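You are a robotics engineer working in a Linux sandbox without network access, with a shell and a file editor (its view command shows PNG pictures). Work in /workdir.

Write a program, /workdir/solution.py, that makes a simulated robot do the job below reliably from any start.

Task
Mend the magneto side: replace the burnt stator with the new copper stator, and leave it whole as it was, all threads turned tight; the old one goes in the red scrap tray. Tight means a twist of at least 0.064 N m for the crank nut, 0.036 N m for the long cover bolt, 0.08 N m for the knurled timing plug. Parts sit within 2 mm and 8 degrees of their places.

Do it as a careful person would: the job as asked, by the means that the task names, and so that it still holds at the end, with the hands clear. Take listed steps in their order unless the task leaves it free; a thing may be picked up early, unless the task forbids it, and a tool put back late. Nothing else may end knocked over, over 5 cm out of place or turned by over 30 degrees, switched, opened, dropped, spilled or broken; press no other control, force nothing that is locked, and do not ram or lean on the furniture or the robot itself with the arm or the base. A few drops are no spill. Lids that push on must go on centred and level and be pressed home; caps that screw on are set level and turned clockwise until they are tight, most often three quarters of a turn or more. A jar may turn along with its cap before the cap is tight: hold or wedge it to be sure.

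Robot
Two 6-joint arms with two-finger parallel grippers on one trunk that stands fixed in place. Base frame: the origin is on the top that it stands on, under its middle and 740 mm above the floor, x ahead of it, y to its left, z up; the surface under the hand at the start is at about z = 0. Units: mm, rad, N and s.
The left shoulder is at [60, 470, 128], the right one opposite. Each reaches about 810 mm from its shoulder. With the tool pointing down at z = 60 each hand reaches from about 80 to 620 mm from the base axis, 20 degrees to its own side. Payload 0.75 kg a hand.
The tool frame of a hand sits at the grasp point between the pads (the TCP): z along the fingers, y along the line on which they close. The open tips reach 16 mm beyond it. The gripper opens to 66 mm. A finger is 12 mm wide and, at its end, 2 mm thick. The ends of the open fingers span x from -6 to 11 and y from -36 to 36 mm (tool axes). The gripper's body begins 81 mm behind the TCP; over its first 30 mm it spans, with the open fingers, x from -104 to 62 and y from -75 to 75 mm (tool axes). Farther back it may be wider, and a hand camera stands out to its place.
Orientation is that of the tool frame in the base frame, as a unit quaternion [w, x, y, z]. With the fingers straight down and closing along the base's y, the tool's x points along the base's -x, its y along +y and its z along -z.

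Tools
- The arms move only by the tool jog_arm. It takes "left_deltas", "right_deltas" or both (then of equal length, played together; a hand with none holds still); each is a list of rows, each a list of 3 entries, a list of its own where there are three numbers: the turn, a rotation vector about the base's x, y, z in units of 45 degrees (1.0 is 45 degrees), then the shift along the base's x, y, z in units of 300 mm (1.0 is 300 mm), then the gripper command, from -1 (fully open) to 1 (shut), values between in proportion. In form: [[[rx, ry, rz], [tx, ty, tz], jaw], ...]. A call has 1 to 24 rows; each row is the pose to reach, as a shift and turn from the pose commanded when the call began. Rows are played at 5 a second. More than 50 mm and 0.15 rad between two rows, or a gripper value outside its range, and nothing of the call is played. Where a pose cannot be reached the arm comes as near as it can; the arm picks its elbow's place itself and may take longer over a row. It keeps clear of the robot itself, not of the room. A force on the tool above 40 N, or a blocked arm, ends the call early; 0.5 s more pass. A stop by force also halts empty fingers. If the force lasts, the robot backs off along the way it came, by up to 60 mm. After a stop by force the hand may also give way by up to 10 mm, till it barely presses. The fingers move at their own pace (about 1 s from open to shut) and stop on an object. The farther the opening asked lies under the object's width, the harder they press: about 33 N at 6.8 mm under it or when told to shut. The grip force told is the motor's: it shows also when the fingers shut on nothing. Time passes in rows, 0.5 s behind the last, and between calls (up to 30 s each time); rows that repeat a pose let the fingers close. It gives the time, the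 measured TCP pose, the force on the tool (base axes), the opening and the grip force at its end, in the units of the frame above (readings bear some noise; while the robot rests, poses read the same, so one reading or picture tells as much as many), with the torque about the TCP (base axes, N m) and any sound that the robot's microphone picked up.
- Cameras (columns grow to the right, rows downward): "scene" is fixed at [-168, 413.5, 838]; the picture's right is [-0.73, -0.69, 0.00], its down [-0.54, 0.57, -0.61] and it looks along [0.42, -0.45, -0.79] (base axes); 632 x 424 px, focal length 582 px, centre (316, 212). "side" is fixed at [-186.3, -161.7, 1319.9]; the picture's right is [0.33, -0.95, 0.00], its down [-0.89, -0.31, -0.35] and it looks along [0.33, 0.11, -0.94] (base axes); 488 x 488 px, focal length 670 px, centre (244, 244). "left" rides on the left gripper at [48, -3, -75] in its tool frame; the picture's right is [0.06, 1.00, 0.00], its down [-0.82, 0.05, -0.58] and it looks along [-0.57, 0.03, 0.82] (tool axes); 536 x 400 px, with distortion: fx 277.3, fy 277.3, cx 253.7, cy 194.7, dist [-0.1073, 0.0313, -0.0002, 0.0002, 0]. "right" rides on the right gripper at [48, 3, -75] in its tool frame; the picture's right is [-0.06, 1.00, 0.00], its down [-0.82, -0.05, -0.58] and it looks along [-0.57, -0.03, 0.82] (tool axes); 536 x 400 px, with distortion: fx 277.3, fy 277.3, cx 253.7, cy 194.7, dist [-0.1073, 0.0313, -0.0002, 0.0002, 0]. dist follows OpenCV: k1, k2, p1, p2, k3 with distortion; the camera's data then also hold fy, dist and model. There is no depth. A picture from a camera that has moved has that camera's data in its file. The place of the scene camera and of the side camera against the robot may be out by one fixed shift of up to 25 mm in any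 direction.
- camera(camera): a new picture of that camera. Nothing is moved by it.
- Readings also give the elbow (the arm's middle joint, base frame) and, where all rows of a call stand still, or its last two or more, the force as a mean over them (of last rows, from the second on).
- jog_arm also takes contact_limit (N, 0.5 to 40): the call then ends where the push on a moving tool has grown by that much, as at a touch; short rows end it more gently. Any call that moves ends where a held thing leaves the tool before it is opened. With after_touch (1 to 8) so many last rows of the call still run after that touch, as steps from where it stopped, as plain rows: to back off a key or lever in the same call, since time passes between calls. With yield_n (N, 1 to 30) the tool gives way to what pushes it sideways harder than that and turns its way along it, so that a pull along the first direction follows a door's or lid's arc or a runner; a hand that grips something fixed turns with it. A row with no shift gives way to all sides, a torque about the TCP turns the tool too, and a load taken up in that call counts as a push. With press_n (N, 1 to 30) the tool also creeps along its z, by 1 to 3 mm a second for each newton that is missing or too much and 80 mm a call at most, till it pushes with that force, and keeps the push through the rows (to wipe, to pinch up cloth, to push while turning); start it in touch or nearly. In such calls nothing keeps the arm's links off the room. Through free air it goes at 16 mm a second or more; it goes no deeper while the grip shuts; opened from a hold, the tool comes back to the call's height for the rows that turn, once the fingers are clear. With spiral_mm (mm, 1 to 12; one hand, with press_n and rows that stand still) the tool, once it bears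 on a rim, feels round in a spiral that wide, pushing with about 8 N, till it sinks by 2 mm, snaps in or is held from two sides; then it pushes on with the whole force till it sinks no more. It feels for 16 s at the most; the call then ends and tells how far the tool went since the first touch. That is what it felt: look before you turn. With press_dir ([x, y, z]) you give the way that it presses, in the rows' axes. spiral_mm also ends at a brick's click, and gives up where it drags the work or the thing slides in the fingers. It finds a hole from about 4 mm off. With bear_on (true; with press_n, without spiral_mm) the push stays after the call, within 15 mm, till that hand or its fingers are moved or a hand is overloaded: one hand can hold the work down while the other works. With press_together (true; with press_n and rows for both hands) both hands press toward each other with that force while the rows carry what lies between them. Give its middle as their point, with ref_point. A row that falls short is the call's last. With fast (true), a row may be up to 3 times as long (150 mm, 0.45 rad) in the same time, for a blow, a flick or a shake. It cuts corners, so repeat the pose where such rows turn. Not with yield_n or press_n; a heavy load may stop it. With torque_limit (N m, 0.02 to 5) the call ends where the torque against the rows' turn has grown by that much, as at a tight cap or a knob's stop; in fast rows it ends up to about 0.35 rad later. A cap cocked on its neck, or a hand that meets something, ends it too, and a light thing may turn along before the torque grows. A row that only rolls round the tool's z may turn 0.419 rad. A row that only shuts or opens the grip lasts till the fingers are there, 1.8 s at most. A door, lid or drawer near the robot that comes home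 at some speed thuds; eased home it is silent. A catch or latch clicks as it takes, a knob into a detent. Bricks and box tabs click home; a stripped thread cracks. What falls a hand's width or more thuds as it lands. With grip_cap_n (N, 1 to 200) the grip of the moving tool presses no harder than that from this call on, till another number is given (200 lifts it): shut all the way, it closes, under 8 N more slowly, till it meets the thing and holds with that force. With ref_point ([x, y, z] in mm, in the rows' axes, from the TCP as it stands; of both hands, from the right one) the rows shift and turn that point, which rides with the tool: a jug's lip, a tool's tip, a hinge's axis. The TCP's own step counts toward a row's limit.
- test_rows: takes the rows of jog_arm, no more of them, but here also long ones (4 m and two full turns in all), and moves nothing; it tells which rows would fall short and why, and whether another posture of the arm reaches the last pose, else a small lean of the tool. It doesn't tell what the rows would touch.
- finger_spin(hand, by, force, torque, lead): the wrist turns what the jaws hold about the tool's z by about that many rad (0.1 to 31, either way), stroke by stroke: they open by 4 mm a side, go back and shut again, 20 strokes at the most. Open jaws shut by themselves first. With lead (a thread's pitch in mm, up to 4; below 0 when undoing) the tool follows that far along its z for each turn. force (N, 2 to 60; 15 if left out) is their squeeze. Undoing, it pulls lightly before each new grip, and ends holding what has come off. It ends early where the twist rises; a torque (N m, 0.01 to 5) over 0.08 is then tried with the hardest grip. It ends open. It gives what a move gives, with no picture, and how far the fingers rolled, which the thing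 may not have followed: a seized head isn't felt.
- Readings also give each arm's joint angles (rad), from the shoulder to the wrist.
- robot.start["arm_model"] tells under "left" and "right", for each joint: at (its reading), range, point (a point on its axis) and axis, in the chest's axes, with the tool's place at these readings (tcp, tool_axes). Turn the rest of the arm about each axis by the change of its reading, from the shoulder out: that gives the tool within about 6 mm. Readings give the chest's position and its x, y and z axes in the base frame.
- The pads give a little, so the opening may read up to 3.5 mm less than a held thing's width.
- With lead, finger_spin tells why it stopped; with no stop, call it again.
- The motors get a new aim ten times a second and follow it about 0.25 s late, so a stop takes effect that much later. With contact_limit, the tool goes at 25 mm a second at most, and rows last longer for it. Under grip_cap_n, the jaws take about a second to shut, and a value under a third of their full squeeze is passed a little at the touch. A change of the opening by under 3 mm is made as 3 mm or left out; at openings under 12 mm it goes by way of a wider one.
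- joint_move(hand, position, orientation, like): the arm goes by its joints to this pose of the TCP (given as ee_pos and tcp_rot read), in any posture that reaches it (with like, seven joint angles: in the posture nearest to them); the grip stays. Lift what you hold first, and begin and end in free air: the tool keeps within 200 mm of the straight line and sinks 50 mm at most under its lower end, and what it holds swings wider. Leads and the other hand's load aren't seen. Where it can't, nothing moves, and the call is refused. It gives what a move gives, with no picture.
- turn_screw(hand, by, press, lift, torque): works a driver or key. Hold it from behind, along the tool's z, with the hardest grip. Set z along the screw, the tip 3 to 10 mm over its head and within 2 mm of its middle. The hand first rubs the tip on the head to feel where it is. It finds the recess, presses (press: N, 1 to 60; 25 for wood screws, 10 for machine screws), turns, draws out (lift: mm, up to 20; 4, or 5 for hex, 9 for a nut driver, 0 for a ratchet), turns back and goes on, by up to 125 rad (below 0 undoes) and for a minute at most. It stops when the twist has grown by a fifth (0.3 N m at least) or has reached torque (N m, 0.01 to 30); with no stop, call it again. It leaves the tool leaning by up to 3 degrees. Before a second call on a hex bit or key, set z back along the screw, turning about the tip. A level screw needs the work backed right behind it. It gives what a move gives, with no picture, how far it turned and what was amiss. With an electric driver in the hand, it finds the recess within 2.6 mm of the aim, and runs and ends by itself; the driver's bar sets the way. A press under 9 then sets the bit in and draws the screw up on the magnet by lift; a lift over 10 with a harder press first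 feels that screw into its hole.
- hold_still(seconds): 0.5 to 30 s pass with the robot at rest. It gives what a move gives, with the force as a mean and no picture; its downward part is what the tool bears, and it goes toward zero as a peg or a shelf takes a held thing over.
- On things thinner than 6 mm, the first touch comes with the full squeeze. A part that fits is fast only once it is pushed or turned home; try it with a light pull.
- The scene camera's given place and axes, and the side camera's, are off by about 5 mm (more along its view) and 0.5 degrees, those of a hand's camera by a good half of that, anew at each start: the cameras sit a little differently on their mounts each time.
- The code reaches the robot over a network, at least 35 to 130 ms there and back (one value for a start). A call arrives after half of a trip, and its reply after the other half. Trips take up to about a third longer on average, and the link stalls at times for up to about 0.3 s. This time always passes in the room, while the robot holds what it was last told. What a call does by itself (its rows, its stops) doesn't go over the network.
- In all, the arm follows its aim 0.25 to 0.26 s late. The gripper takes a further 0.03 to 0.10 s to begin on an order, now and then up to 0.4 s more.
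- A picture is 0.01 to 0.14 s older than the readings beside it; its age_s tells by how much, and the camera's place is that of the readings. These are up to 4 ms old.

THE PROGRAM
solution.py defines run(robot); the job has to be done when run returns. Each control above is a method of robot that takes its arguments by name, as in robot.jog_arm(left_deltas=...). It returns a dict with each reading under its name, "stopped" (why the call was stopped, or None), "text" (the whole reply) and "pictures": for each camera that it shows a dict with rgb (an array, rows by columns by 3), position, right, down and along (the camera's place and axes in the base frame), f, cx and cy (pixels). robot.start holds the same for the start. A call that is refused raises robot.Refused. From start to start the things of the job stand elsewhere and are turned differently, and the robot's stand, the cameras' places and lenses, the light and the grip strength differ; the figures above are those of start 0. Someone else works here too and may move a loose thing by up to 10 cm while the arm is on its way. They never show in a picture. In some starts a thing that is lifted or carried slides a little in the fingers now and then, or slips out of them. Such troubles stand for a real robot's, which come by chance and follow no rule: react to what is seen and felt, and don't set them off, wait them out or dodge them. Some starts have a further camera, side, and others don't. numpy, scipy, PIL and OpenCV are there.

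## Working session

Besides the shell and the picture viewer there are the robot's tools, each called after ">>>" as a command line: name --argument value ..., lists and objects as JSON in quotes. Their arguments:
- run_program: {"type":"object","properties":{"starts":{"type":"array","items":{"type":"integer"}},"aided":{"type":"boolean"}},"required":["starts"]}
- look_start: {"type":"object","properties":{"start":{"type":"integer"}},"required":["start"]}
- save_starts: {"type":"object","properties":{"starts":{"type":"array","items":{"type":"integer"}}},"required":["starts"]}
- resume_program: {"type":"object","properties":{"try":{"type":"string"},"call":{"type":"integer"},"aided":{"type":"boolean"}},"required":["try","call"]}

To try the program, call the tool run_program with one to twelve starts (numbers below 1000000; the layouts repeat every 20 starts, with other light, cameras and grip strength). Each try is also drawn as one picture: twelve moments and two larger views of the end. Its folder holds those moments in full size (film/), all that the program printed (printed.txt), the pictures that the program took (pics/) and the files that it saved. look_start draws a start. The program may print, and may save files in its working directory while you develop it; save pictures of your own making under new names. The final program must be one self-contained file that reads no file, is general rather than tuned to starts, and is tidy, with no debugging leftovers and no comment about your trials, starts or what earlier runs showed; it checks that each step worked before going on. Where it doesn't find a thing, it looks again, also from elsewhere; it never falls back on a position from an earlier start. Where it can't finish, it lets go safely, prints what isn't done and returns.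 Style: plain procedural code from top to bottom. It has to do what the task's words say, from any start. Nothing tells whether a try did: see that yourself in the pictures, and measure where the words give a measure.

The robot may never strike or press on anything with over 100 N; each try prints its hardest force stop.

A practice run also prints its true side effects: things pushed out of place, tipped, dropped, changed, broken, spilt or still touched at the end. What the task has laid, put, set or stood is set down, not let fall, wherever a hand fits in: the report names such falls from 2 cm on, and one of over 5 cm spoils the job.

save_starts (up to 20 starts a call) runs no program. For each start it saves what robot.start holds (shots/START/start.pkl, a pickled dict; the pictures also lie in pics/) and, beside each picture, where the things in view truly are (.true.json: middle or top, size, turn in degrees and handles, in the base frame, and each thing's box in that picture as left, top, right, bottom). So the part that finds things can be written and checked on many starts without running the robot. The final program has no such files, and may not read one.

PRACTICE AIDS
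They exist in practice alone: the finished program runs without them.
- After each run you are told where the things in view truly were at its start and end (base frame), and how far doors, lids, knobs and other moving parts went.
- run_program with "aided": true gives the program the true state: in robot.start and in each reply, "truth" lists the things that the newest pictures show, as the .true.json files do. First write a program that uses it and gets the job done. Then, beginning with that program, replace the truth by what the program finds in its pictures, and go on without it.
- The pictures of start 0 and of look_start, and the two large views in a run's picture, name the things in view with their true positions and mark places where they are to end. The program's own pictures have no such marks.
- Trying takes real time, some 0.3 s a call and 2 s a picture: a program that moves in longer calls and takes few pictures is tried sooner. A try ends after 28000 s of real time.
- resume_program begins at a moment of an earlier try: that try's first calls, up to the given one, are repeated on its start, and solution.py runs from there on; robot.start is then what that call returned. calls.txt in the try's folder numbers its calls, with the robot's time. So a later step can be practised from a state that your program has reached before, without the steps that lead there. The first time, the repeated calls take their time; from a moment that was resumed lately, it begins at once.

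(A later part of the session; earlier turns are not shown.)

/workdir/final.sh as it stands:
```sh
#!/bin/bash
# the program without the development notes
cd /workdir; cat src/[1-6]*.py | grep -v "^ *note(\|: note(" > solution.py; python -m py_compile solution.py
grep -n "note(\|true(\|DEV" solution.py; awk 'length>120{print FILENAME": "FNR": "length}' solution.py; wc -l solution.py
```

```bash
cd /workdir && diff -r src /tmp/src_096 && echo same_src && ./final.sh && cmp solution.py /tmp/final_096.py && echo identical && wc -l solution.py && python -m py_compile solution.py && echo ok
```

```text
same_src
1965 solution.py
identical
1965 solution.py
ok
```

```bash
cd /workdir && sed -n 1,520p solution.py
```

```text
"""Replace the burnt stator on the magneto side of the engine.

Each arm is first calibrated against the engine with its hand camera. Then the bolts, cover, nut,
washer and flywheel come off and are parked on free bench, the stators are swapped, and all goes
back in reverse order, with the twist of every thread measured.

Places are in the engine's frame: the origin is on the crank axis at the height of the bench, z is
up and the sprocket lies toward -y. Lengths are in mm; angles are in rad unless said otherwise.
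"""
from itertools import permutations, product
from types import SimpleNamespace as Record

import cv2
import numpy as np

UP = np.array([0.0, 0.0, 1.0])
FLAT = np.array([1.0, 1.0, 0.0])
DOWN = np.diag([-1.0, 1.0, -1.0])
DEG = np.pi / 180

world = Record()


class Stuck(Exception):
    """The job cannot be carried on."""


class Lost(Exception):
    """A part is no longer where it was thought to be, and has to be picked up anew."""


# ---------------------------------------------------------------- geometry

def turn(vector):
    """The rotation matrix of a rotation vector."""
    return cv2.Rodrigues(np.array(vector, float))[0]


def quaternion(R):
    """The unit quaternion [w, x, y, z] of a rotation matrix."""
    skew = [R[2, 1] - R[1, 2], R[0, 2] - R[2, 0], R[1, 0] - R[0, 1]]
    table = np.empty((4, 4))
    table[0, 0] = 1 + np.trace(R)
    table[0, 1:] = table[1:, 0] = skew
    table[1:, 1:] = R + R.T + (1 - np.trace(R)) * np.eye(3)
    row = table[np.argmax(np.diag(table))]
    return row / np.linalg.norm(row) * (1 if row[0] >= 0 else -1)


def turn_vector(R):
    """The rotation vector of a rotation matrix."""
    w, *axis = quaternion(R)
    size = np.linalg.norm(axis)
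    return np.array(axis) * 2 * np.arctan2(size, w) / max(size, 1e-12)


def from_quaternion(wxyz):
    size = np.linalg.norm(wxyz[1:])
    return turn(np.array(wxyz[1:]) * 2 * np.arctan2(size, wxyz[0]) / max(size, 1e-12))


def nearest_rotation(matrix):
    u, _, vt = np.linalg.svd(matrix)
    return u @ vt


def spin(angle):
    return turn(angle * UP)


def tilted_like(R, other):
    """These axes, tilted a little so that their z lies along that of the others."""
    return turn(np.cross(R[:, 2], other[:, 2])) @ R


def heading(vector):
    return np.arctan2(vector[1], vector[0])


def wrap(angle, period=2 * np.pi):
    return (angle + period / 2) % period - period / 2


def polar(radius, degrees, z=0.0):
    return np.array([radius * np.cos(degrees * DEG), radius * np.sin(degrees * DEG), z])


def span(vector):
    """The level length of a vector."""
    return np.hypot(vector[0], vector[1])


def ramp(value, low, high):
    return np.clip((value - low) / (high - low), 0, 1)


# ---------------------------------------------------------------- arm model

JOINTS = [0, 1, 3, 4, 5, 6]
ROLL_END = 2.7
POLE_RADIUS = 24
# Calibration: joint offsets, camera shift, camera turn, give under gravity, shift of the arm.
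OFFSETS, LENS_SHIFT, LENS_TURN, GIVE, SHIFT = (slice(a, b) for a, b in ((0, 6), (6, 9), (9, 12), (12, 15), (15, 18)))
CALIBRATION_SPREAD = np.array([.02, .015, .015, .05, .05, .05] + [3] * 3 + [.005] * 3 + [.015] * 3 + [30, 30, 3])


def make_arm(start, name):
    """All that is kept about one arm, beginning with its nominal model in the base frame."""
    model, picture = start['arm_model'][name], start['pictures'][name]
    chest, middle = nearest_rotation(np.array(start['chest axes']).T), np.array(start['chest position'])
    axes = np.array(model['axis'])[JOINTS] @ chest.T
    tool = from_quaternion(start[name + '_tcp_rot'])
    lens_R, lens_t = camera_place(picture)
    return Record(name=name, side=1 if name == 'left' else -1, zero=np.array(model['at'])[JOINTS],
                  points=np.array(model['point'])[JOINTS] @ chest.T + middle,
                  axes=axes / np.linalg.norm(axes, axis=1)[:, None],
                  tcp=chest @ model['tcp'] + middle, tool=chest @ nearest_rotation(np.array(model['tool_axes']).T),
                  lens_R=tool.T @ lens_R, lens_t=(lens_t - start[name + '_ee_pos']) @ tool,
                  calibration=np.zeros(18), expected=np.zeros(18), spread=CALIBRATION_SPREAD.copy(), views=[],
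                  jaw=-1.0, load=0.0, held=None, parked=False)


def forward(arm, q):
    """The nominal TCP, tool axes and Jacobian in the base frame."""
    R, t, axes, points = np.eye(3), np.zeros(3), [], []
    for axis, point, angle in zip(arm.axes, arm.points, q - arm.zero):
        axes.append(R @ axis)
        points.append(R @ point + t)
        R = R @ turn(axis * angle)
        t = points[-1] - R @ point
    p, axes = R @ arm.tcp + t, np.array(axes)
    return p, R @ arm.tool, np.vstack([np.cross(axes, p - np.array(points)).T, axes.T])


def weight_levers(arm, q):
    """How strongly the hand's weight turns each joint; about 1 at the shoulder of a stretched arm."""
    _, R, J = forward(arm, q)
    return (J[2] + np.cross(J[3:].T, -130 * R[:, 2])[:, 2]) / 500


def joint_errors(arm, q, calibration):
    at_shoulder, at_elbow, at_wrist = calibration[GIVE]
    return calibration[OFFSETS] + weight_levers(arm, q) * [0, at_shoulder, at_elbow, at_wrist, at_wrist, 0]


def pose(arm, q=None, calibration=None):
    """Where the tool truly is at these readings."""
    q = arm.q if q is None else q
    calibration = arm.calibration if calibration is None else calibration
    p, R, _ = forward(arm, q + joint_errors(arm, q, calibration))
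    return (p - world.origin) @ world.axes - calibration[SHIFT], world.axes.T @ R


def lens_pose(arm, q, calibration):
    p, R = pose(arm, q, calibration)
    return R @ turn(calibration[LENS_TURN]) @ arm.lens_R, p + R @ (arm.lens_t + calibration[LENS_SHIFT])


def readings_for(arm, p, R, near=None):
    """The joint readings at which the tool truly has this pose."""
    p, R = world.axes @ (p + arm.calibration[SHIFT]) + world.origin, world.axes @ R
    q = (arm.q if near is None else near) + arm.calibration[OFFSETS]
    scale = np.array([1 / 300] * 3 + [1] * 3)
    for _ in range(60):
        at, axes, J = forward(arm, q)
        miss, J = np.r_[p - at, turn_vector(R @ axes.T)] * scale, J * scale[:, None]
        if np.abs(miss).max() < 1e-6:
            break
        step = np.linalg.solve(J.T @ J + 1e-6 * np.eye(6), J.T @ miss)
        q = q + step * min(1, 0.3 / np.abs(step).max())
    else:
        raise Stuck(f'the {arm.name} arm cannot reach a place that it needs')
    q = q - joint_errors(arm, q - arm.calibration[OFFSETS], arm.calibration)
    return np.r_[q[:5], wrap(q[5])]


def shoulder(arm):
    return ((arm.points[0] - world.origin) @ world.axes - arm.calibration[SHIFT]) * FLAT


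def pole():
    """The foot of the trunk's pole."""
    shifts = [arm.calibration[SHIFT] for arm in world.arms if arm.views] or [np.zeros(3)]
    return (-world.origin @ world.axes - np.mean(shifts, 0)) * FLAT


def reach(arm, p):
    return span(p - shoulder(arm))


def nearest_arm(p):
    return min(world.arms, key=lambda arm: reach(arm, p))


def upright(arm, p, angle=0.0):
    """Tool axes that point straight down at p with the last joint at about this angle."""
    return spin(heading(p - shoulder(arm)) + arm.side * (angle - arm.calibration[5])) @ DOWN


def stretch(arm, p, R):
    """The distance from the shoulder to the wrist, which is about 604 mm with the elbow straight."""
    return np.linalg.norm(p - 196 * R[:, 2] - shoulder(arm) - 128 * UP)


def body_corners(p, R):
    """The outermost points of the gripper's rails, camera and rear box."""
    rows = ((-104, 22), (-70, 22), (-32, 76), (32, 76), (64, 20))
    return np.array([[x, y, -110] for x, half in rows for y in (-half, 0, half)]) @ R.T + p


def finger_corners(p, R, opening):
    """Points on the outer edges of the fingers, which widen toward their roots."""
    return np.array([[x, way * (opening / 2 + 2 + 0.435 * up), 16 - up] for way in (-1, 1)
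                     for up in (0, 10, 25, 42, 60, 80) for x in (-2 - 0.35 * up, 8 + 0.2 * up)]) @ R.T + p


def clears_pole(p, R):
    return span((body_corners(p, R) - pole()).T).min() > POLE_RADIUS + 14


# ---------------------------------------------------------------- arm control

def call(control, **arguments):
    """Use a control of the robot and take in the readings that it gives."""
    reply = getattr(world.robot, control)(**arguments)
    if 'left_ee_pos' in reply:
        take_readings(reply)
    world.snapped |= 'snap' in reply['text']
    return reply


def take_readings(reply):
    """The joint angles read coarsely, so the finer tool pose is used to refine them."""
    trust = np.array([12.0] * 3 + [1000.0] * 3)
    for arm in world.arms:
        q = np.array(reply[arm.name + '_joint angles'])[JOINTS]
        p, R, J = forward(arm, q)
        read = from_quaternion(reply[arm.name + '_tcp_rot'])
        miss, J = np.r_[reply[arm.name + '_ee_pos'] - p, turn_vector(read @ R.T)] * trust, J * trust[:, None]
        arm.q = q + np.linalg.solve(J.T @ J + 2500 ** 2 * np.eye(6), J.T @ miss)
        arm.width = reply[arm.name + '_grip_width']


def play(arm, q):
    """How far a command must lead each joint to move it down and up, and how far the joint sags."""
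    levers = weight_levers(arm, q)
    out = -levers[1]
    sag = np.array([0, 15 * out, 8, 0, 0, 0]) / 1000 - levers * arm.load / 300 * [0, 1, 1, 1, 1, 0]
    return np.array([2, 18 * out, 8, 0, 1, 0]) / 1000, np.array([2, 11 * out, 7, 0, 1, 0]) / 1000, sag


def swing(arm, q):
    """Go to these readings by the joints. This also makes the commanded pose known again."""
    aim = q - play(arm, q)[2]
    p, R, _ = forward(arm, aim)
    call('joint_move', hand=arm.name, position=p.tolist(), orientation=quaternion(R).tolist(),
         like=np.insert(aim, 2, 0).tolist())
    arm.aim, arm.parked = aim, False


def jog(arm, steps, end, **options):
    """Play (turn, shift) steps that end at the joint command `end`. After a stop, relax in place."""
    rows = [[(w / (np.pi / 4)).tolist(), (shift / 300).tolist(), arm.jaw] for w, shift in steps]
    reply = call('jog_arm', **{arm.name + '_deltas': rows}, **options)
    arm.aim, arm.parked = end, False
    if 'out of reach' in reply['text']:
        reply = {**reply, 'stopped': 'out of reach'}
    if reply['stopped']:
        arm.aim = arm.q
        try:
            swing(arm, arm.q)
        except world.robot.Refused:
            pass
    if arm.held and arm.width < arm.held.widths[0] - 1.5:
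        raise Lost(f'the {arm.held.name} left the fingers')
    return reply


def send(arm, aims, **options):
    """Command the joints through these aims, in rows of an allowed length."""
    path, last = [], arm.aim
    for aim in aims:
        (p0, R0, _), (p1, R1, _) = forward(arm, last), forward(arm, aim)
        count = int(max(np.linalg.norm(p1 - p0) / 46, np.linalg.norm(turn_vector(R1 @ R0.T)) / 0.14)) + 1
        path += [last + (aim - last) * (i + 1) / count for i in range(count)]
        last = aim
    for first in range(0, len(path), 20):
        p0, R0, _ = forward(arm, arm.aim)
        part = path[first:first + 20]
        steps = [(turn_vector(R @ R0.T), p - p0) for p, R, _ in (forward(arm, aim) for aim in part)]
        reply = jog(arm, steps, part[-1], **options)
        if reply['stopped']:
            break
    return reply


def glide(arm, p, R, step=35.0):
    """Move straight to a pose, but round the pole. The commands lead each joint by its friction."""
    p0, R0 = pose(arm)
    tilt, rolled = np.cross(R0[:, 2], R[:, 2]), readings_for(arm, p, R)[5] - arm.q[5]
    tilt /= np.sinc(np.arccos(min(R0[:, 2] @ R[:, 2], 1)) / np.pi)
    count = int(max(np.linalg.norm(p - p0), 300 * np.linalg.norm(tilt), 300 * abs(rolled)) / step) + 1
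    at = q = arm.q
    lead, aims = arm.aim - at + play(arm, at)[2], []
    for share in np.arange(1, count + 1) / count:
        point = p0 + (p - p0) * share
        for swerve in range(0, 60, 10):
            q = readings_for(arm, point + polar(swerve, heading(point - pole()) / DEG), turn(tilt * share) @ R0, q)
            q[5] = arm.q[5] + rolled * share
            if share == 1 or span(p - p0) < 50 or clears_pole(*pose(arm, q)):
                break
        down, up, sag = play(arm, q)
        moves = np.abs(q - at) > 0.001
        lead = np.where(moves, np.where(q > at, up, -down), lead / 2)
        at = np.where(moves, q, at)
        aims.append(at + lead - sag)
    return send(arm, aims + [aims[-1], at + lead / 2 - sag])


def settle(arm, p, R, within=0.7, height_within=1.0):
    """Close in on a pose, as far as may be by the free-running wrist. False if it is worth another go.

    What counts is the place of the TCP or, if a part is held, of the middle of its underside.
    """
    more, last, bias, to_tip = np.zeros(6), np.zeros(6), np.zeros(6), np.eye(6)
    if arm.held:
        to_tip[:3, 3:] = np.cross(np.eye(3), -world.axes @ R @ arm.held.grip.R.T @ arm.held.grip.p).T
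    for moves_left in range(12, -1, -1):
        q, (p0, R0) = arm.q, pose(arm)
        miss = to_tip @ np.r_[world.axes @ (p - p0), world.axes @ turn_vector(R @ R0.T)]
        if span(miss) < within and abs(miss[2]) < height_within and np.linalg.norm(miss[3:]) < 0.75 * DEG:
            return True
        if not moves_left:
            return span(miss) < 1.5 * within
        wanted, J = readings_for(arm, p, R) - q, to_tip @ forward(arm, q)[2]
        moves = (np.arange(6) == 0) & (np.abs(wanted) > 0.0015)
        weights = np.array([1, 1, 0, 70, 70, 70])
        rest = miss - J @ (wanted * moves)
        trim = np.linalg.lstsq(J[:, 3:] * weights[:, None], rest * weights, rcond=None)[0]
        rest = rest - J[:, 3:] @ trim
        if abs(rest[2]) > 0.9 * height_within or np.linalg.norm(rest[3:]) > 0.5 * DEG:
            moves[1:3], trim = np.abs(wanted[1:3]) > 0.001, wanted[3:]
        down, up, sag = play(arm, q)
        more = np.where(moves & (wanted * last > 0), more + 0.002 * (np.abs(wanted) > 0.6 * np.abs(last)), 0)
        last = wanted * moves
        friction = np.maximum(np.where(wanted > 0, up, down) - [.0005, .003, .003, 0, 0, 0], 0)
        lead = np.sign(last) * (friction + more * [0.5, 1, 1, 0, 0, 0])
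        goal = q + 0.6 * last + np.r_[0, 0, 0, trim]
        if send(arm, [goal - sag + bias + lead] * 2 + [goal - sag + bias + 0.4 * lead] * 2)['stopped']:
            return True
        bias[3:] = np.clip(bias[3:] + 0.25 * np.clip(goal - arm.q, -0.008, 0.008)[3:], -0.006, 0.006)


def go(arm, p, R, **tolerances):
    """Move to a pose and close in on it. False if something is in the way."""
    for _ in range(2):
        if glide(arm, p, R)['stopped'] or settle(arm, p, R, **tolerances):
            break
    return np.linalg.norm(p - pose(arm)[0]) < 5


def rise(arm, by):
    p, R = pose(arm)
    return glide(arm, p + by * UP, R, 20)


def lower(arm, p, R, depth):
    """Step down until something bears the tool, at most this far below p. Gives the height above p.

    Friction also holds the tool back for a step or two, so the weaker the upward force, the more it has to lag.
    """
    rates = np.linalg.solve(forward(arm, arm.q)[2], np.r_[UP, 0, 0, 0])
    step = np.clip(0.01 / np.abs(rates[1:3]).max(), 2, 4)
    for z in np.arange(pose(arm)[0][2] - step, p[2] - depth - step, -step):
        reply = glide(arm, p * FLAT + z * UP, R)
        force = reply[arm.name + '_force'][2]
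        if reply['stopped'] or pose(arm)[0][2] > z + step * (0.5 if force > 12 else 1 if force > 0 else 2):
            break
    return pose(arm)[0][2] - p[2]


def press(arm, q, newtons):
    """Lean on the joints from these readings, so that the tool pushes down with about this force."""
    aim = q - play(arm, q)[2] - forward(arm, q)[2][2] * newtons / 150e3
    return send(arm, [arm.aim + (aim - arm.aim) * share for share in (0.3, 0.6, 1, 1, 1)])


def roll(arm, angle, pace=0.4, **options):
    """Turn only the last joint, to this angle."""
    change = angle - arm.aim[5]
    count = int(abs(change) / pace) + 1
    axis, start = forward(arm, arm.aim)[2][3:, 5], arm.aim
    for first in range(0, count, 24):
        rows = range(1, min(24, count - first) + 1)
        steps = [(axis * change * row / count, np.zeros(3)) for row in rows]
        reply = jog(arm, steps, np.r_[start[:5], start[5] + change * (first + rows[-1]) / count], **options)
        if reply['stopped']:
            break
    return reply


def jaws(arm, width, **options):
    """Open the fingers to this width; 0 shuts them."""
    arm.jaw = float(np.clip(1 - width / 33, -1, 1))
    return jog(arm, [(np.zeros(3), np.zeros(3))], arm.aim, **options)


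# ---------------------------------------------------------------- pictures

# Edges are sought in three channels: brightness, red against green, yellow against blue.
CHANNELS = np.array([[0.35, 0.5, 0.15], [1.6, -1.6, 0], [0.5, 0.5, -1]], np.float32)
ANY, BRIGHT, DARK = (0, 0, 0), (1, 0, 0), (-1, 0, 0)
BENCH, METAL, COPPER, RED, GREEN, YELLOW, EDGES = range(7)
ROBOT_GREY, GAMMA_OFFSET = np.array([1.04, 1, 0.92], np.float32), 14


def camera_place(picture):
    axes = np.array([picture['right'], picture['down'], picture['along']]).T
    return nearest_rotation(axes), np.array(picture['position'], float)


def balanced(picture, camera):
    """A picture without its camera's colour cast, which shows in its darkest fifth: the grey of the robot itself."""
    raw = np.array(picture['rgb'], np.float32)
    if camera not in world.gains:
        dark = raw[raw.sum(2) <= np.percentile(raw.sum(2), 20)].mean(0) + GAMMA_OFFSET
        world.gains[camera] = ROBOT_GREY * dark[1] / dark
    rgb = np.maximum((raw + GAMMA_OFFSET) * world.gains[camera] - GAMMA_OFFSET, 0)
    # A channel that has run into its limit is taken to be no weaker than the others.
    return np.where(raw > 252, rgb.max(2, keepdims=True), rgb)


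def make_shot(picture, camera, R, t, learn):
    """A picture with its place, its edge channels and, for each material, how well each pixel fits it."""
    rgb = balanced(picture, camera)
    level = np.log(cv2.GaussianBlur(rgb, (0, 0), 1.0) + 8)
    red, blue = level[..., 0] - level[..., 1], level[..., 2] - level[..., 1]
    greenish = (red + blue < -0.16) & (red < 0.05) & (blue < -0.03) & (level[..., 1] > 4.0)
    tints = world.tints.setdefault(camera, [(-0.1, -0.17)])
    if learn and greenish.sum() > 8000:
        tints += [(np.median(red[greenish]), np.median(blue[greenish]))] * 2
    bench_red, bench_blue = np.median(tints, 0)
    red, blue = red - bench_red, blue - bench_blue
    materials = np.dstack([
        ramp(blue, 0.10, 0.05) * ramp(blue, -0.16, -0.10) * ramp(red, 0.36, 0.26) * ramp(red, -0.25, -0.15),
        ramp(red + blue, 0.06, 0.15) * ramp(blue, -0.08, -0.02) * ramp(red, 0.45, 0.35),
        ramp(red, 0.3, 0.5) * ramp(blue, -0.1, -0.3),
        ramp(red, 0.5, 0.8) * ramp(blue, -0.5, -0.35),
        ramp(red, -0.15, -0.35),
        ramp(red, 0.1, 0.2) * ramp(blue, -0.25, -0.5)]).astype(np.float32)
    return Record(R=R, t=t, focal=np.array([picture['f'], picture.get('fy', picture['f'])]),
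                  centre=np.array([picture['cx'], picture['cy']]), dist=picture.get('dist', np.zeros(5)),
                  channels=cv2.GaussianBlur(rgb / 255, (0, 0), 0.7) @ CHANNELS.T, materials=materials,
                  tint=np.dstack([red, blue]).astype(np.float32), clear=np.ones(rgb.shape[:2], np.float32))


def without(shot, *outlines):
    """A picture in which the hulls of these sets of points are not looked at."""
    clear = shot.clear.copy()
    for points in outlines:
        cv2.fillConvexPoly(clear, cv2.convexHull(np.int32(project(shot, points))), 0)
    return Record(**{**vars(shot), 'clear': clear})


def fixed_shot(picture, camera):
    R, t = camera_place(picture)
    return make_shot(picture, camera, world.axes.T @ R, (t - world.origin) @ world.axes, True)


def shoot(arm, learn=False):
    """A picture from a hand."""
    picture = call('camera', camera=arm.name)['pictures'][arm.name]
    shot = make_shot(picture, arm.name, *lens_pose(arm, arm.q, arm.calibration), learn)
    shot.arm, shot.q, shot.width = arm, arm.q, arm.width
    mask_fingers(shot, *pose(arm), 7 if len(arm.views) > 5 else 21)
    return shot


def mask_fingers(shot, p, R, margin):
    height, width = shot.clear.shape
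    for way in (-1, 1):
        inner, outer, along_inner, along_outer = finger_edges(way, shot.width)
        corners = np.array([inner + 60 * along_inner, inner, outer, outer + 38 * along_outer])
        root, *middle, knuckle = project(shot, corners @ R.T + p)
        border = width / 2 + way * width
        outline = [[root[0], height], root, *middle, knuckle, [border, knuckle[1] + way * 18], [border, height]]
        cv2.fillPoly(shot.clear, [np.round(outline).astype(np.int32)], 0)
    shot.clear = cv2.erode(shot.clear, np.ones((margin, margin), np.uint8))


def finger_edges(way, width):
    """A fingertip's far inner and near outer corner and the ways of their edges, in the tool frame."""
    return (np.array([-1.76, way * width / 2, 16]), np.array([8.16, way * (width / 2 + 1.86), 16]),
            np.array([-0.352, way * 0.097, -1]), np.array([0.201, way * 0.435, -1]))


def project(shot, points):
    """The pixels of points; those behind or far beside the camera land outside the picture."""
    seen = (points - shot.t) @ shot.R
    xy = seen[..., :2] / np.maximum(seen[..., 2:], 1)
    xy /= np.maximum(1, np.linalg.norm(xy, axis=-1, keepdims=True) / 2)
    k1, k2, p1, p2 = shot.dist[:4]
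    r2 = (xy ** 2).sum(-1, keepdims=True)
    xy = xy * (1 + k1 * r2 + k2 * r2 ** 2) + 2 * xy[..., :1] * xy[..., 1:] * [p1, p2] + (r2 + 2 * xy ** 2) * [p2, p1]
    return xy * shot.focal + shot.centre


def sample(image, pixels, blend=cv2.INTER_LINEAR):
    """An image's values at these pixels; zero outside it."""
    flat = pixels.reshape(-1, 2).astype(np.float32)
    rows = np.pad(flat, ((0, -len(flat) % 256), (0, 0))).reshape(-1, 256, 2)
    values = cv2.remap(image, rows, None, blend).reshape((-1,) + image.shape[2:])
    return values[:len(flat)].reshape(pixels.shape[:-1] + image.shape[2:])


def level_grid(middle, half, step, z):
    """Points of a level square round a middle, indexed by x and then y."""
    offsets = np.arange(-half, half + 1) * step
    x, y = np.meshgrid(middle[0] + offsets, middle[1] + offsets, indexing='ij')
    return np.dstack([x, y, np.full(x.shape, float(z))])
```

```bash
cd /workdir && sed -n 520,1000p solution.py
```

```text
    return np.dstack([x, y, np.full(x.shape, float(z))])


def edge_field(shot, pixels):
    """The direction of the edge at each of a grid of pixels, as a complex number of twice its angle."""
    image = sample(shot.channels, pixels)
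    slope = cv2.Sobel(image, -1, 0, 1, scale=0.25) + 1j * cv2.Sobel(image, -1, 1, 0, scale=0.25)
    field = (slope ** 2).sum(2) / ((np.abs(slope) ** 2).sum(2) + 0.02 ** 2)
    return field * cv2.erode(sample(shot.clear, pixels), np.ones((3, 3)))


def search(shot, patches, near, radius, step, yaws, count=1):
    """The likeliest places and yaws, with their scores, of a thing given as (rows, material, weight) patches."""
    half = int(np.ceil(radius / step))
    size, pad = 2 * half + 1, int(max(span(rows.T).max() for rows, _, _ in patches) / step) + 1
    scores, full = np.zeros((len(yaws), size, size), np.float32), 0
    for rows, material, weight in patches:
        pixels = project(shot, level_grid(near, half + pad, step, near[2] + rows[0, 2]))
        if material == EDGES:
            layers = edge_field(shot, pixels) * np.exp(-2j * np.pi * np.arange(12) / 12)[:, None, None]
        else:
            layers = [cv2.GaussianBlur(sample((shot.materials[..., material] - 0.4) * shot.clear, pixels), (0, 0), 0.7)]
        layers = [np.float32(layer.real * weight / len(rows)) for layer in layers]
        full += weight if material == EDGES else max(0.6 * weight, -0.4 * weight)
        for total, yaw in zip(scores, yaws):
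            cells = np.rint((rows[:, :3] @ spin(yaw).T)[:, :2] / step).astype(int) + pad
            ways = np.rint((rows[:, -1] + yaw) / np.pi * len(layers)).astype(int) % len(layers)
            for (i, j), way in zip(cells, ways):
                total += layers[way][i:i + size, j:j + size]
    best, guesses = scores.max(0) / full, []
    for _ in range(count):
        i, j = np.unravel_index(best.argmax(), best.shape)
        guesses.append(Record(score=best[i, j], R=spin(yaws[scores[:, i, j].argmax()]),
                              t=near + np.array([i - half, j - half, 0]) * step))
        cv2.circle(best, (int(j), int(i)), int(12 / step), -1, -1)
    return guesses


def edge_patches(outline, R=np.eye(3)):
    """An outline, turned so and seen from above, as patches of points and edge directions: one for each height."""
    points, _, tangents, _ = (rows @ R.T for rows in outline(250 * UP @ R))
    rows = np.c_[points, heading(tangents.T) + np.pi / 2][np.abs(tangents[:, 2]) < 0.8]
    levels = np.round(rows[:, 2] / 4)
    return [(rows[levels == level], EDGES, np.mean(levels == level)) for level in np.unique(levels)]


def find_edges(shot, points, normals, tangents, contrast, within):
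    """For each model point the strongest fitting edge near it: its pixel, its normal, whether seen and found."""
    pixels = project(shot, points)
    along = project(shot, points + 0.1 * tangents) - pixels
    along /= np.linalg.norm(along, axis=1)[:, None] + 1e-12
    across = along[:, ::-1] * [1, -1]
    across *= np.sign(((project(shot, points + 0.1 * normals) - pixels) * across).sum(1))[:, None]
    offsets = np.arange(-within - 1, within + 1.01, 0.5)
    strips = (pixels[:, None, None] + offsets[:, None, None] * across[:, None, None]
              + np.array([-1.2, 0, 1.2])[:, None] * along[:, None, None])
    profile = sample(shot.channels, strips, cv2.INTER_CUBIC).mean(2)
    fall, offsets = profile[:, :-2] - profile[:, 2:], offsets[1:-1]
    signed = np.maximum(0, np.einsum('nsc,nc->ns', fall, contrast))
    strength = np.where(np.any(contrast, axis=1)[:, None], signed, np.linalg.norm(fall, axis=2))
    peaks = (strength[:, 1:-1] > strength[:, :-2]) & (strength[:, 1:-1] >= strength[:, 2:])
    merit = peaks * strength[:, 1:-1] / (1 + (offsets[1:-1] / within) ** 2)
    k, each = merit.argmax(1) + 1, np.arange(len(points))
    before, peak, after = strength[each, k - 1], strength[each, k], strength[each, k + 1]
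    shift = offsets[k] + np.clip(0.25 * (before - after) / np.minimum(before - 2 * peak + after, -1e-9), -0.5, 0.5)
    edges = pixels + shift[:, None] * across
    inside = np.all((pixels > within + 2) & (pixels < np.array(shot.clear.shape[::-1]) - within - 3), axis=1)
    seen = inside & (sample(shot.clear, pixels) > 0.9)
    strong = (merit.max(1) > 0) & (peak > np.clip(0.03 * profile[..., 0].mean(1), 0.004, 0.01))
    return edges, across, seen, seen & strong & (sample(shot.clear, edges) > 0.5)


def fit(shot, outline, R0, t0, spread, ranges=(6, 4, 3, 2, 2)):
    """Move a thing from its guessed pose, within the given spread, until its outline lies on the edges."""
    R, t, stiffness = R0, t0, 1 / np.array(spread) ** 2
    for within in ranges:
        points, normals, tangents, contrast = outline((shot.t - t) @ R)
        edges, across, seen, found = find_edges(shot, points @ R.T + t, normals @ R.T, tangents @ R.T, contrast, within)
        for _ in range(3):
            levers = points @ R.T
            pixels = project(shot, levers + t)
            miss = ((pixels - edges) * across).sum(1)
            slope = np.array([((project(shot, levers + t + 0.01 * axis) - pixels) * across).sum(1) / 0.01
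                              for axis in np.eye(3)]).T
            J = np.hstack([slope, np.cross(levers, slope)])
            weight = found / (1 + (miss / (within / 3.5)) ** 2) / (within / 3) ** 2
            information = J.T @ (J * weight[:, None])
            strayed = np.r_[t - t0, turn_vector(R @ R0.T)]
            step = -np.linalg.solve(information + np.diag(stiffness), J.T @ (weight * miss) + stiffness * strayed)
            R, t = turn(step[3:]) @ R, t + step[:3]
    count = int((found & (np.abs(miss) < 1)).sum())
    return Record(R=R, t=t, information=information, count=count, share=count / max(seen.sum(), 1),
                  whole=count / len(points))


# ---------------------------------------------------------------- shapes of the things

# An outline gives the edges of a thing that can be seen from an eye, both in the thing's own frame.

def circle(radius, z, count, middle=(0, 0)):
    return np.array([polar(radius, degrees, z) for degrees in np.arange(count) * 360 / count]) + [*middle[:2], 0]


def rim(radius, z, count, contrast=ANY, middle=(0, 0)):
    """Rows of point, outward normal, tangent and contrast for a level circle."""
    normals = circle(1, 0, count)
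    return np.hstack([circle(radius, z, count, middle), normals, np.cross(UP, normals), np.tile(contrast, (count, 1))])


def side(a, b, count, contrast=ANY, normal=None):
    """The same for a straight edge, which has the thing on its left unless a normal is given."""
    a, b = np.array(a, float), np.array(b, float)
    tangent = (b - a) / np.linalg.norm(b - a)
    normal = np.cross(tangent, UP) if normal is None else normal
    return np.array([[*(a + (b - a) * (i + 0.5) / count), *normal, *tangent, *contrast] for i in range(count)])


def square(half, z):
    """The same for the middle parts of the sides of a level square."""
    return np.vstack([side(R @ [half, -0.7 * half, z], R @ [half, 0.7 * half, z], 8)
                      for R in (spin(degrees * DEG) for degrees in range(0, 360, 90))])


def facing(rows, eye):
    """For each row, how much its side is turned toward the eye: the sine of that angle."""
    sight = eye - rows[:, :3]
    return (sight * rows[:, 3:6]).sum(1) / np.linalg.norm(sight, axis=1)


def far_side(rows, eye):
    return rows[facing(rows, eye) < 0.05]


def near_side(rows, eye, slack=0.05):
    return rows[facing(rows, eye) > slack]


def visible(edges, eye, posts=()):
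    """Split rows into their four parts, without those that upright posts (x, y, radius, low, high) hide."""
    rows = np.vstack(edges)
    for x, y, radius, low, high in posts:
        sight, off = eye - rows[:, :3], rows[:, :2] - [x, y]
        first, last = (np.clip((z - rows[:, 2]) / sight[:, 2], 0, 1) for z in (low, high))
        share = np.clip(-(off * sight[:, :2]).sum(1) / (sight[:, :2] ** 2).sum(1), first, last)
        rows = rows[(rows[:, 2] > high - 2) | (span((off + share[:, None] * sight[:, :2]).T) > radius)]
    return np.hsplit(rows, 4)


CASE = np.array([(-91.73, 55.82), (-93.71, -60.08), (-73.65, -149.88), (-19.83, -177.96), (61.73, -171.92),
                 (95.77, -60.16), (91.58, 61.77), (34.38, 99.97), (-30.09, 99.57)])
SWITCH, SPROCKET, COIL = (-45, -125), (25, -132), (58, 0)
DOWELS = [(-70.21, 40.44), (64.0, 49.68)]
CASE_POSTS = [(*SPROCKET, 28, 62, 72), (*SPROCKET, 14, 62, 84), (*SWITCH, 11, 52, 71)]
OPEN_POSTS = [(0, 0, 51, 56, 82), (0, 0, 15, 82, 110), (*COIL, 12, 50, 78)]
BOLTS = [polar(80, degrees) for degrees in (92, 212, 332)]
LUGS = [polar(26.11, degrees) for degrees in (60, 180, 300)]
CASE_RIM = np.vstack([side([*a, 0], [*b, 0], 4) for a, b in zip(CASE, np.roll(CASE, -1, 0))])
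ENGINE_PATCHES = [(CASE_RIM[:, :3] - 10 * CASE_RIM[:, 3:6] + 50 * UP, METAL, 2),
                  (CASE_RIM[:, :3] + 14 * CASE_RIM[:, 3:6] + 35 * UP, METAL, -2),
                  (circle(4, 72, 4, SWITCH), GREEN, 1), (circle(10, 85, 8, SPROCKET), YELLOW, 1)]


def beyond_case(points):
    """How far points lie outside the case's outline; below zero within it."""
    return (points @ CASE_RIM[:, 3:6].T - (CASE_RIM[:, :3] * CASE_RIM[:, 3:6]).sum(1)).max(-1)


def case_edges(eye):
    """The case shows its upper rim on the far side and its lower rim on the near side."""
    edges = [far_side(rim(9.61, 72.77, 16, (0, -1, 0), SWITCH), eye),
             far_side(rim(12.18, 86, 20, (0, 0, 1), SPROCKET), eye), rim(6.96, 86.9, 14, (0.3, 0, -1), SPROCKET)]
    edges += [rim(3.75, 53.9, 10, DARK, hole) for hole in ((-75.22, -85.03), (69.85, -98.28), (49.77, -160.24))]
    for a, b in zip(CASE, np.roll(CASE, -1, 0)):
        length = np.linalg.norm(b - a)
        along = (b - a) / length
        outward = np.array([along[1], -along[0]])
        toward = (eye[:2] - a) @ outward
        if not -8 < toward < 25:
            z, out = (21.9, 1.49 * outward) if toward > 0 else (48.7, 0)
            edges.append(side([*(a + 7 * along + out), z], [*(b - 7 * along + out), z], int(length / 5), (0.3, 1, 0)))
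    return edges


def closed_engine_outline(eye):
    edges = case_edges(eye) + [far_side(rim(68.96, 113.4, 60), eye), rim(14.68, 138.96, 24)]
    posts = [(0, 0, 70, 52, 110), (0, 0, 22, 117, 128), (0, 0, 16, 128, 139)]
    posts += [(*at, 10, 52, 75) for at in DOWELS] + [(*bolt[:2], 9, 52, 124) for bolt in BOLTS]
    return visible(edges + [rim(5.19, 124, 12, ANY, bolt) for bolt in BOLTS], eye, CASE_POSTS + posts)


def open_engine_outline(eye):
    edges = case_edges(eye) + [rim(71.26, 60.35, 60, (0, -1, 0)), rim(66.85, 60.35, 60, (0, 1, 0))]
    edges += [rim(3.25, 59.73, 10, DARK, bolt) for bolt in BOLTS] + [rim(3.32, 70.19, 10, DARK, at) for at in DOWELS]
    return visible(edges, eye, CASE_POSTS + OPEN_POSTS)


def cover_outline(eye):
    return visible([far_side(rim(68.96, 53.4, 60), eye), rim(14.68, 78.96, 24)], eye)


def loose_heads_outline(eye):
    return visible([rim(5.19, 73, 12, ANY, bolt) for bolt in BOLTS], eye)


def flywheel_outline(eye):
    edges = [rim(49.76, 24.72, 60, (0, 0, 1)), rim(24.02, 27.54, 30, (-0.3, 0, -1))]
    edges += [rim(2.37, 27.96, 6, BRIGHT, polar(20.06, degrees)) for degrees in range(0, 360, 60)]
    for way in (-1, 1):
        edges += [rim(3.66, 24.72, 12, (-0.5, 0, -1), (way * 33.12, 0)),
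                  side([way * 2.13, -31, 24.72], [way * 2.13, -46, 24.72], 12, (0.3, 0, -1), (way, 0, 0))]
    return visible(edges, eye, [(0, 0, 15, 28, 38), (0, 0, 6, 38, 54)])


def lugs_outline(eye):
    return visible([rim(4.68, 12.1, 16, ANY, lug) for lug in LUGS], eye)


def stator_outline(eye):
    edges = [rim(16.45, 11.12, 24), rim(21.89, 11.12, 30)] + [rim(4.68, 12.1, 10, ANY, lug) for lug in LUGS]
    for degrees in range(30, 360, 60):
        R = spin(degrees * DEG)
        for way, radius in ((1, 39.28), (-1, 35.99)):
            edges += [side(R @ [radius, -way * 9, 12.74], R @ [radius, way * 9, 12.74], 7, BRIGHT),
                      side(R @ [25, way * 7.42, 7.83], R @ [34, way * 7.42, 7.83], 4, ANY, R @ [0, way, 0])]
    return visible(edges, eye)


def nut_outline(eye):
    """The nut is known from all sides, since it tumbles if it falls."""
    corners, flange, above = circle(9.94, 11.1, 6), rim(10.65, 0.8, 30), eye[2] / np.linalg.norm(eye)
    hexagon = np.vstack([side(a, b, 5) for a, b in zip(corners, np.roll(corners, -1, 0))])
    edges = [hexagon if above > 0.1 else near_side(hexagon, eye, -0.4 * above),
             flange if above < -0.1 else near_side(flange, eye)]
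    if abs(above) > 0.3:
        edges.append(rim(5.32, 11.1 * (above > 0), 20, DARK))
    if abs(above) < 0.7:
        edges += [near_side(side(at, at - 8 * UP, 5, ANY, at * FLAT / 10), eye, -0.3) for at in corners]
    return visible(edges, eye)


def washer_outline(eye):
    """The washer is known from both sides, since it may roll and stop on its edge."""
    metal, hole = (0.1, 1, -0.6), (-0.1, -1, 0.6)
    front, back = (2.4, 0.3) if eye[2] > 0 else (0.3, 2.4)
    edges = [far_side(rim(12.4, front, 36, metal), eye), near_side(rim(12.4, back, 36, metal), eye),
             far_side(rim(5.4, back, 20, hole), eye), near_side(rim(5.4, front, 20, hole), eye)]
    return visible(edges, eye)


def finger_outline(width):
    edges = []
    for way in (-1, 1):
        inner, outer, along_inner, along_outer = finger_edges(way, width)
        edges += [side(outer + 2 * along_outer, outer + 18 * along_outer, 10, DARK, UP),
                  side(inner + [1, 0, 0], inner + [9, 0, 0], 6, DARK, (0, -way, 0)),
                  side(inner + 2 * along_inner, inner + 25 * along_inner, 10, DARK, (0, -way, 0))]
    return lambda eye: visible(edges, eye)


# ---------------------------------------------------------------- finding the engine and calibrating the arms

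FREE_SIGHT = np.array([-np.sin(15 * DEG), 0, np.cos(15 * DEG)])
# Views of the engine: the point looked at, the distance, the roll and the outward lean in degrees.
CALIBRATION_VIEWS = [((0, -40, 60), 330, 0, 10), ((0, -20, 60), 300, -0.6, 30), ((5, -30, 60), 280, -1.3, 0),
                     ((5, -30, 60), 280, 1.3, 0), ((10, -50, 60), 230, 0.6, 0), ((0, -10, 60), 240, 2.6, 0),
                     ((0, -10, 60), 240, -2.6, 0)]


def overlook(arm, degrees, radius=240, angle=0.0):
    """Swing to a high place on the arm's own side, at this bearing from straight ahead toward the middle."""
    p = shoulder(arm) + polar(radius, -arm.side * degrees, 320) @ world.axes
    swing(arm, readings_for(arm, p, upright(arm, p, angle)))


def leaning(arm, p, R):
    """These tool axes, leant outward as far as it takes to keep the elbow well bent at p."""
    across = np.cross(UP, p - shoulder(arm)) / reach(arm, p)
    for degrees in range(0, 60, 2):
        leant = turn(-across * degrees * DEG) @ R
        if stretch(arm, p, leant) < 570:
            break
    return leant


def view_pose(arm, target, distance, angle, lean=0):
    """A tool pose whose camera sees the target in the part of its picture that is free of the fingers."""
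    across = np.cross(UP, target - shoulder(arm)) / reach(arm, target)
    for degrees in range(lean, 60, 2):
        R = turn(-across * degrees * DEG) @ upright(arm, target, angle)
        p = target - R @ (distance * FREE_SIGHT + arm.lens_t)
        if np.allclose(leaning(arm, p, R), R):
            break
    return p, R


def engine_in(shot, near, radius, yaws):
    """The closed engine in a picture whose own place and lean are known only roughly."""
    edges = [(rows, material, 12 * weight) for rows, material, weight in edge_patches(closed_engine_outline)]
    fits = []
    for about_x, about_y in product((0, -4, 4), (0, -4, 4)):
        R = turn([about_x * DEG, about_y * DEG, 0])
        righted = Record(**{**vars(shot), 'R': R.T @ shot.R, 't': shot.t @ R})
        for guess in search(righted, ENGINE_PATCHES + edges, near, radius, 3, yaws * DEG, 2):
            scale = shot.focal[0] / np.linalg.norm(shot.t - guess.t)
            spread, ranges = [15, 15, 15] + [0.01 if scale < 0.85 else 0.06] * 2 + [0.06], (8, 6, 4, 3, 2, 2)
            fits.append(fit(shot, closed_engine_outline, R @ guess.R, R @ guess.t, spread, ranges))
            if fits[-1].share > 0.85:
                return fits[-1]
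    return max(fits, key=lambda found: found.count)


def find_engine(start):
    """Set the frame of all places on the engine, from the first picture that shows it."""
    def pictures():
        yield from (fixed_shot(picture, name) for name, picture in start['pictures'].items() if 'dist' not in picture)
        for arm in world.arms:
            overlook(arm, 0)
        yield fixed_shot(call('camera', camera='scene')['pictures']['scene'], 'scene')
        for arm in world.arms:
            for degrees in (40, 70):
                overlook(arm, degrees, 400)
                yield shoot(arm, True)
            overlook(arm, 0)

    for shot in pictures():
        found = engine_in(shot, np.array([250.0, 0, 0]), 250, np.arange(0, 360, 3))
        if found.share > 0.75 and found.count > 100:
            world.origin, world.axes = found.t * FLAT, spin(heading(found.R[:, 0]))
            return
    raise Stuck('the engine was not found')


def sight_engine(arm):
    """Take a picture, fit the engine in it and let that improve the arm's calibration. None if it does not fit."""
    shot = shoot(arm, len(arm.views) < 6)
    guess, spread, least_share = Record(R=np.eye(3), t=np.zeros(3)), [5] * 3 + [0.03] * 3, 0.55
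    if len(arm.views) < 4:
        guess, least_share = engine_in(shot, np.zeros(3), 90, np.arange(-12, 13, 2)), 0.72
    found = fit(shot, world.outline, guess.R, guess.t, spread, (5, 3, 2, 2))
    if found.count < 45 or found.share < least_share:
        return None
    doubt = np.linalg.inv(found.information + np.diag(1 / np.array(spread) ** 2)) * 2
    whitener = np.linalg.inv(np.linalg.cholesky(doubt + np.diag([0.25 ** 2] * 3 + [0.0012 ** 2] * 3)))
    arm.views.append((arm.q, shot.R.T @ found.R, (found.t - shot.t) @ shot.R, whitener))
    recalibrate(arm)
    return shot


def recalibrate(arm):
    """Find the calibration with which all views, and above all the newest, put the engine at the origin."""
    def misses(calibration):
        rows = []
        for q, R_seen, t_seen, whitener in arm.views:
            R, t = lens_pose(arm, q, calibration)
            rows.append(whitener @ np.r_[R @ t_seen + t, turn_vector(R @ R_seen)])
        return np.array(rows)

    for round_ in range(4):
        miss = misses(arm.calibration)
        J = np.array([(misses(arm.calibration + 1e-4 * step) - miss).ravel() / 1e-4 for step in np.diag(arm.spread)]).T
        weight = np.repeat(1 / (1 + (miss ** 2).sum(1) / 25 * (round_ > 0)), 6)
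        weight[-6:] *= max(1, len(miss) / 3)
        strayed = (arm.calibration - arm.expected) / arm.spread
        step = np.linalg.solve(J.T @ (J * weight[:, None]) + np.eye(18), J.T @ (weight * miss.ravel()) + strayed)
        arm.calibration = arm.calibration - step * arm.spread


def measure_fingers(arm, shots):
    """Views of the engine do not tell how far the fingertips lie before the camera; their own edges do."""
    shifts = []
    for shot in shots:
        shot = Record(**{**vars(shot), 'clear': np.ones_like(shot.clear)})
        shot.R, shot.t = turn(arm.calibration[LENS_TURN]) @ arm.lens_R, arm.lens_t + arm.calibration[LENS_SHIFT]
        fits = [fit(shot, finger_outline(shot.width), np.eye(3), z * UP, [0.5, 0.5, 4] + [1e-4] * 3, (5, 3, 2))
                for z in (-5, 0, 5)]
        best = max(fits, key=lambda found: found.count)
        if best.share > 0.6:
            shifts.append(best.t)
    if not shifts:
        raise Stuck(f'the {arm.name} camera does not show its fingers')
    arm.expected[8], arm.spread[8] = arm.calibration[8] - np.median(shifts, 0)[2], 0.05
    recalibrate(arm)


def calibrate(arm):
    """Look at the engine from several sides until the arm's errors are known. Gives the pictures."""
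    shots = []
    for attempt in range(2):
        for target, distance, angle, lean in CALIBRATION_VIEWS:
            p, R = view_pose(arm, np.array(target) + attempt * 20 * UP, distance, angle, lean)
            if clears_pole(p, R):
                swing(arm, readings_for(arm, p, R))
                shots.append(sight_engine(arm))
        shots = [shot for shot in shots if shot]
        if len(shots) >= 6:
            measure_fingers(arm, shots)
            return shots
    raise Stuck(f'the {arm.name} camera does not get a clear view of the engine')


def begin(robot):
    world.robot, world.outline, world.snapped = robot, closed_engine_outline, False
    world.origin, world.axes, world.gains, world.tints = np.zeros(3), np.eye(3), {}, {}
    world.arms = [make_arm(robot.start, name) for name in ('left', 'right')]
    take_readings(robot.start)
    for arm in world.arms:
        swing(arm, arm.q)


# ---------------------------------------------------------------- the bench, and ways across it

CELL, CELLS = 5, 150
GRID = level_grid(np.zeros(2), CELLS, CELL, 0)
CRANK = np.zeros(3)
FIXED_POSTS = CASE_POSTS + OPEN_POSTS[1:] + [(*at, 6, 50, 70) for at in DOWELS]
WORK_AREA = (GRID[..., 0] < 410) & (np.abs(GRID[..., 1] + 40) < 620)
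FROM_ENGINE = np.float32(np.maximum(beyond_case(GRID), 0))


def distance_from(mask):
    return cv2.distanceTransform((~mask).astype(np.uint8), cv2.DIST_L2, 5) * CELL


def around(middle):
    """The distance of each cell of the map from a place."""
    return span((GRID - middle).T).T


def off_way(point, end):
    """How far a point lies beside the straight way from the crank to an end. Either may be the whole map."""
    share = np.clip((point * end * FLAT).sum(-1) / ((end * end * FLAT).sum(-1) + 1), 0, 1)
    return span((point - share[..., None] * end).T).T


def on_map(values, points):
    return sample(values, points[..., 1::-1] / CELL + CELLS)


def map_bench(views):
    """Map how far each place lies from any thing (room) and from tall things (headroom)."""
    tint = sum(view.tint * view.weight[..., None] for view in views)
    weight = sum(view.weight for view in views) + 1e-9
    red, blue = cv2.GaussianBlur(tint / weight[..., None], (0, 0), 1).transpose(2, 0, 1)
    grey = (blue + 0.25 * red > 0.06) & (red < 0.45) | (weight < 1e-3)
    bases = np.any([around(shoulder(arm)) < 110 for arm in world.arms], 0)
    ahead = (GRID - pole()) @ world.axes[0] > 40
    large = distance_from(~(grey & ahead & (FROM_ENGINE > 20))) > 45
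    tall = (distance_from(large) < 46) | bases | (around(pole()) < POLE_RADIUS) | ~WORK_AREA
    world.stains, world.headroom = cv2.GaussianBlur(red, (0, 0), 4), distance_from(tall)
    world.room = distance_from(grey | (red - 0.5 * blue > 0.24) | (FROM_ENGINE < 10) | tall)


def crowding(p, R, part):
    """How much the hand is hemmed in at this pose by things other than the part: 0 when it is well clear."""
    points = np.vstack([finger_corners(p, R, part.opening), body_corners(p + 30 * R[:, 2], R)])
    z = points[:, 2]
    posts = [(*other.t[:2], radius, 0, other.t[2] + top) for other in other_parts(part)
             if other.placed or other.mounted for radius, top in other.tiers]
    gaps = [np.maximum(span((points - [x, y, 0]).T) - radius, z - top) for x, y, radius, _, top in posts + FIXED_POSTS]
    gaps += [np.maximum(beyond_case(points), z - 45), np.maximum(np.abs(span(points.T) - 70) - 3, z - 60)]
    unknown = np.maximum(on_map(world.room, points), z - 55)
    return (ramp(np.min(gaps + [unknown], 0), 6, -6).sum() / 2 + 3 * ramp(np.array(gaps), 1, -3).sum()
            + 4 * ramp(on_map(world.headroom, points).min(), 30, 0))


def plan_spots(arm, parts, ways):
    """Places for these parts in turn: near the engine, with room for the hand and away from where others pass."""
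    margin = np.minimum(world.headroom - 105, 480 - around(shoulder(arm)))
    long_way = 0.03 * around(CRANK) + 10 * ramp(off_way(world.tray, GRID), 150, 80)
    drawbacks = 20 * np.maximum(world.stains, 0) + 5 * ramp(world.room, 110, 40)
    plan = Record(arm=arm, spots=[], merit=-0.05 * reach(arm, CRANK))
    for part in parts:
        fits = np.minimum(margin, world.room - max(part.radius + 10, 40))
        merit = -drawbacks - long_way * part.care
        for other, spot in plan.spots:
            apart = max(other.radius + part.radius + 25, other.radius + 50, part.radius + 50)
            fits = np.minimum(fits, around(spot) - apart)
            merit -= 0.15 * other.top * ramp(off_way(spot, GRID), other.radius + 60, other.radius)
            merit -= 8 * (abs(other.top - part.top) > 50) * ramp(around(spot), apart + 70, apart)
        for end in ways + [spot for _, spot in plan.spots]:
            merit -= 0.15 * part.top * ramp(off_way(GRID, end), part.radius + 60, part.radius)
```

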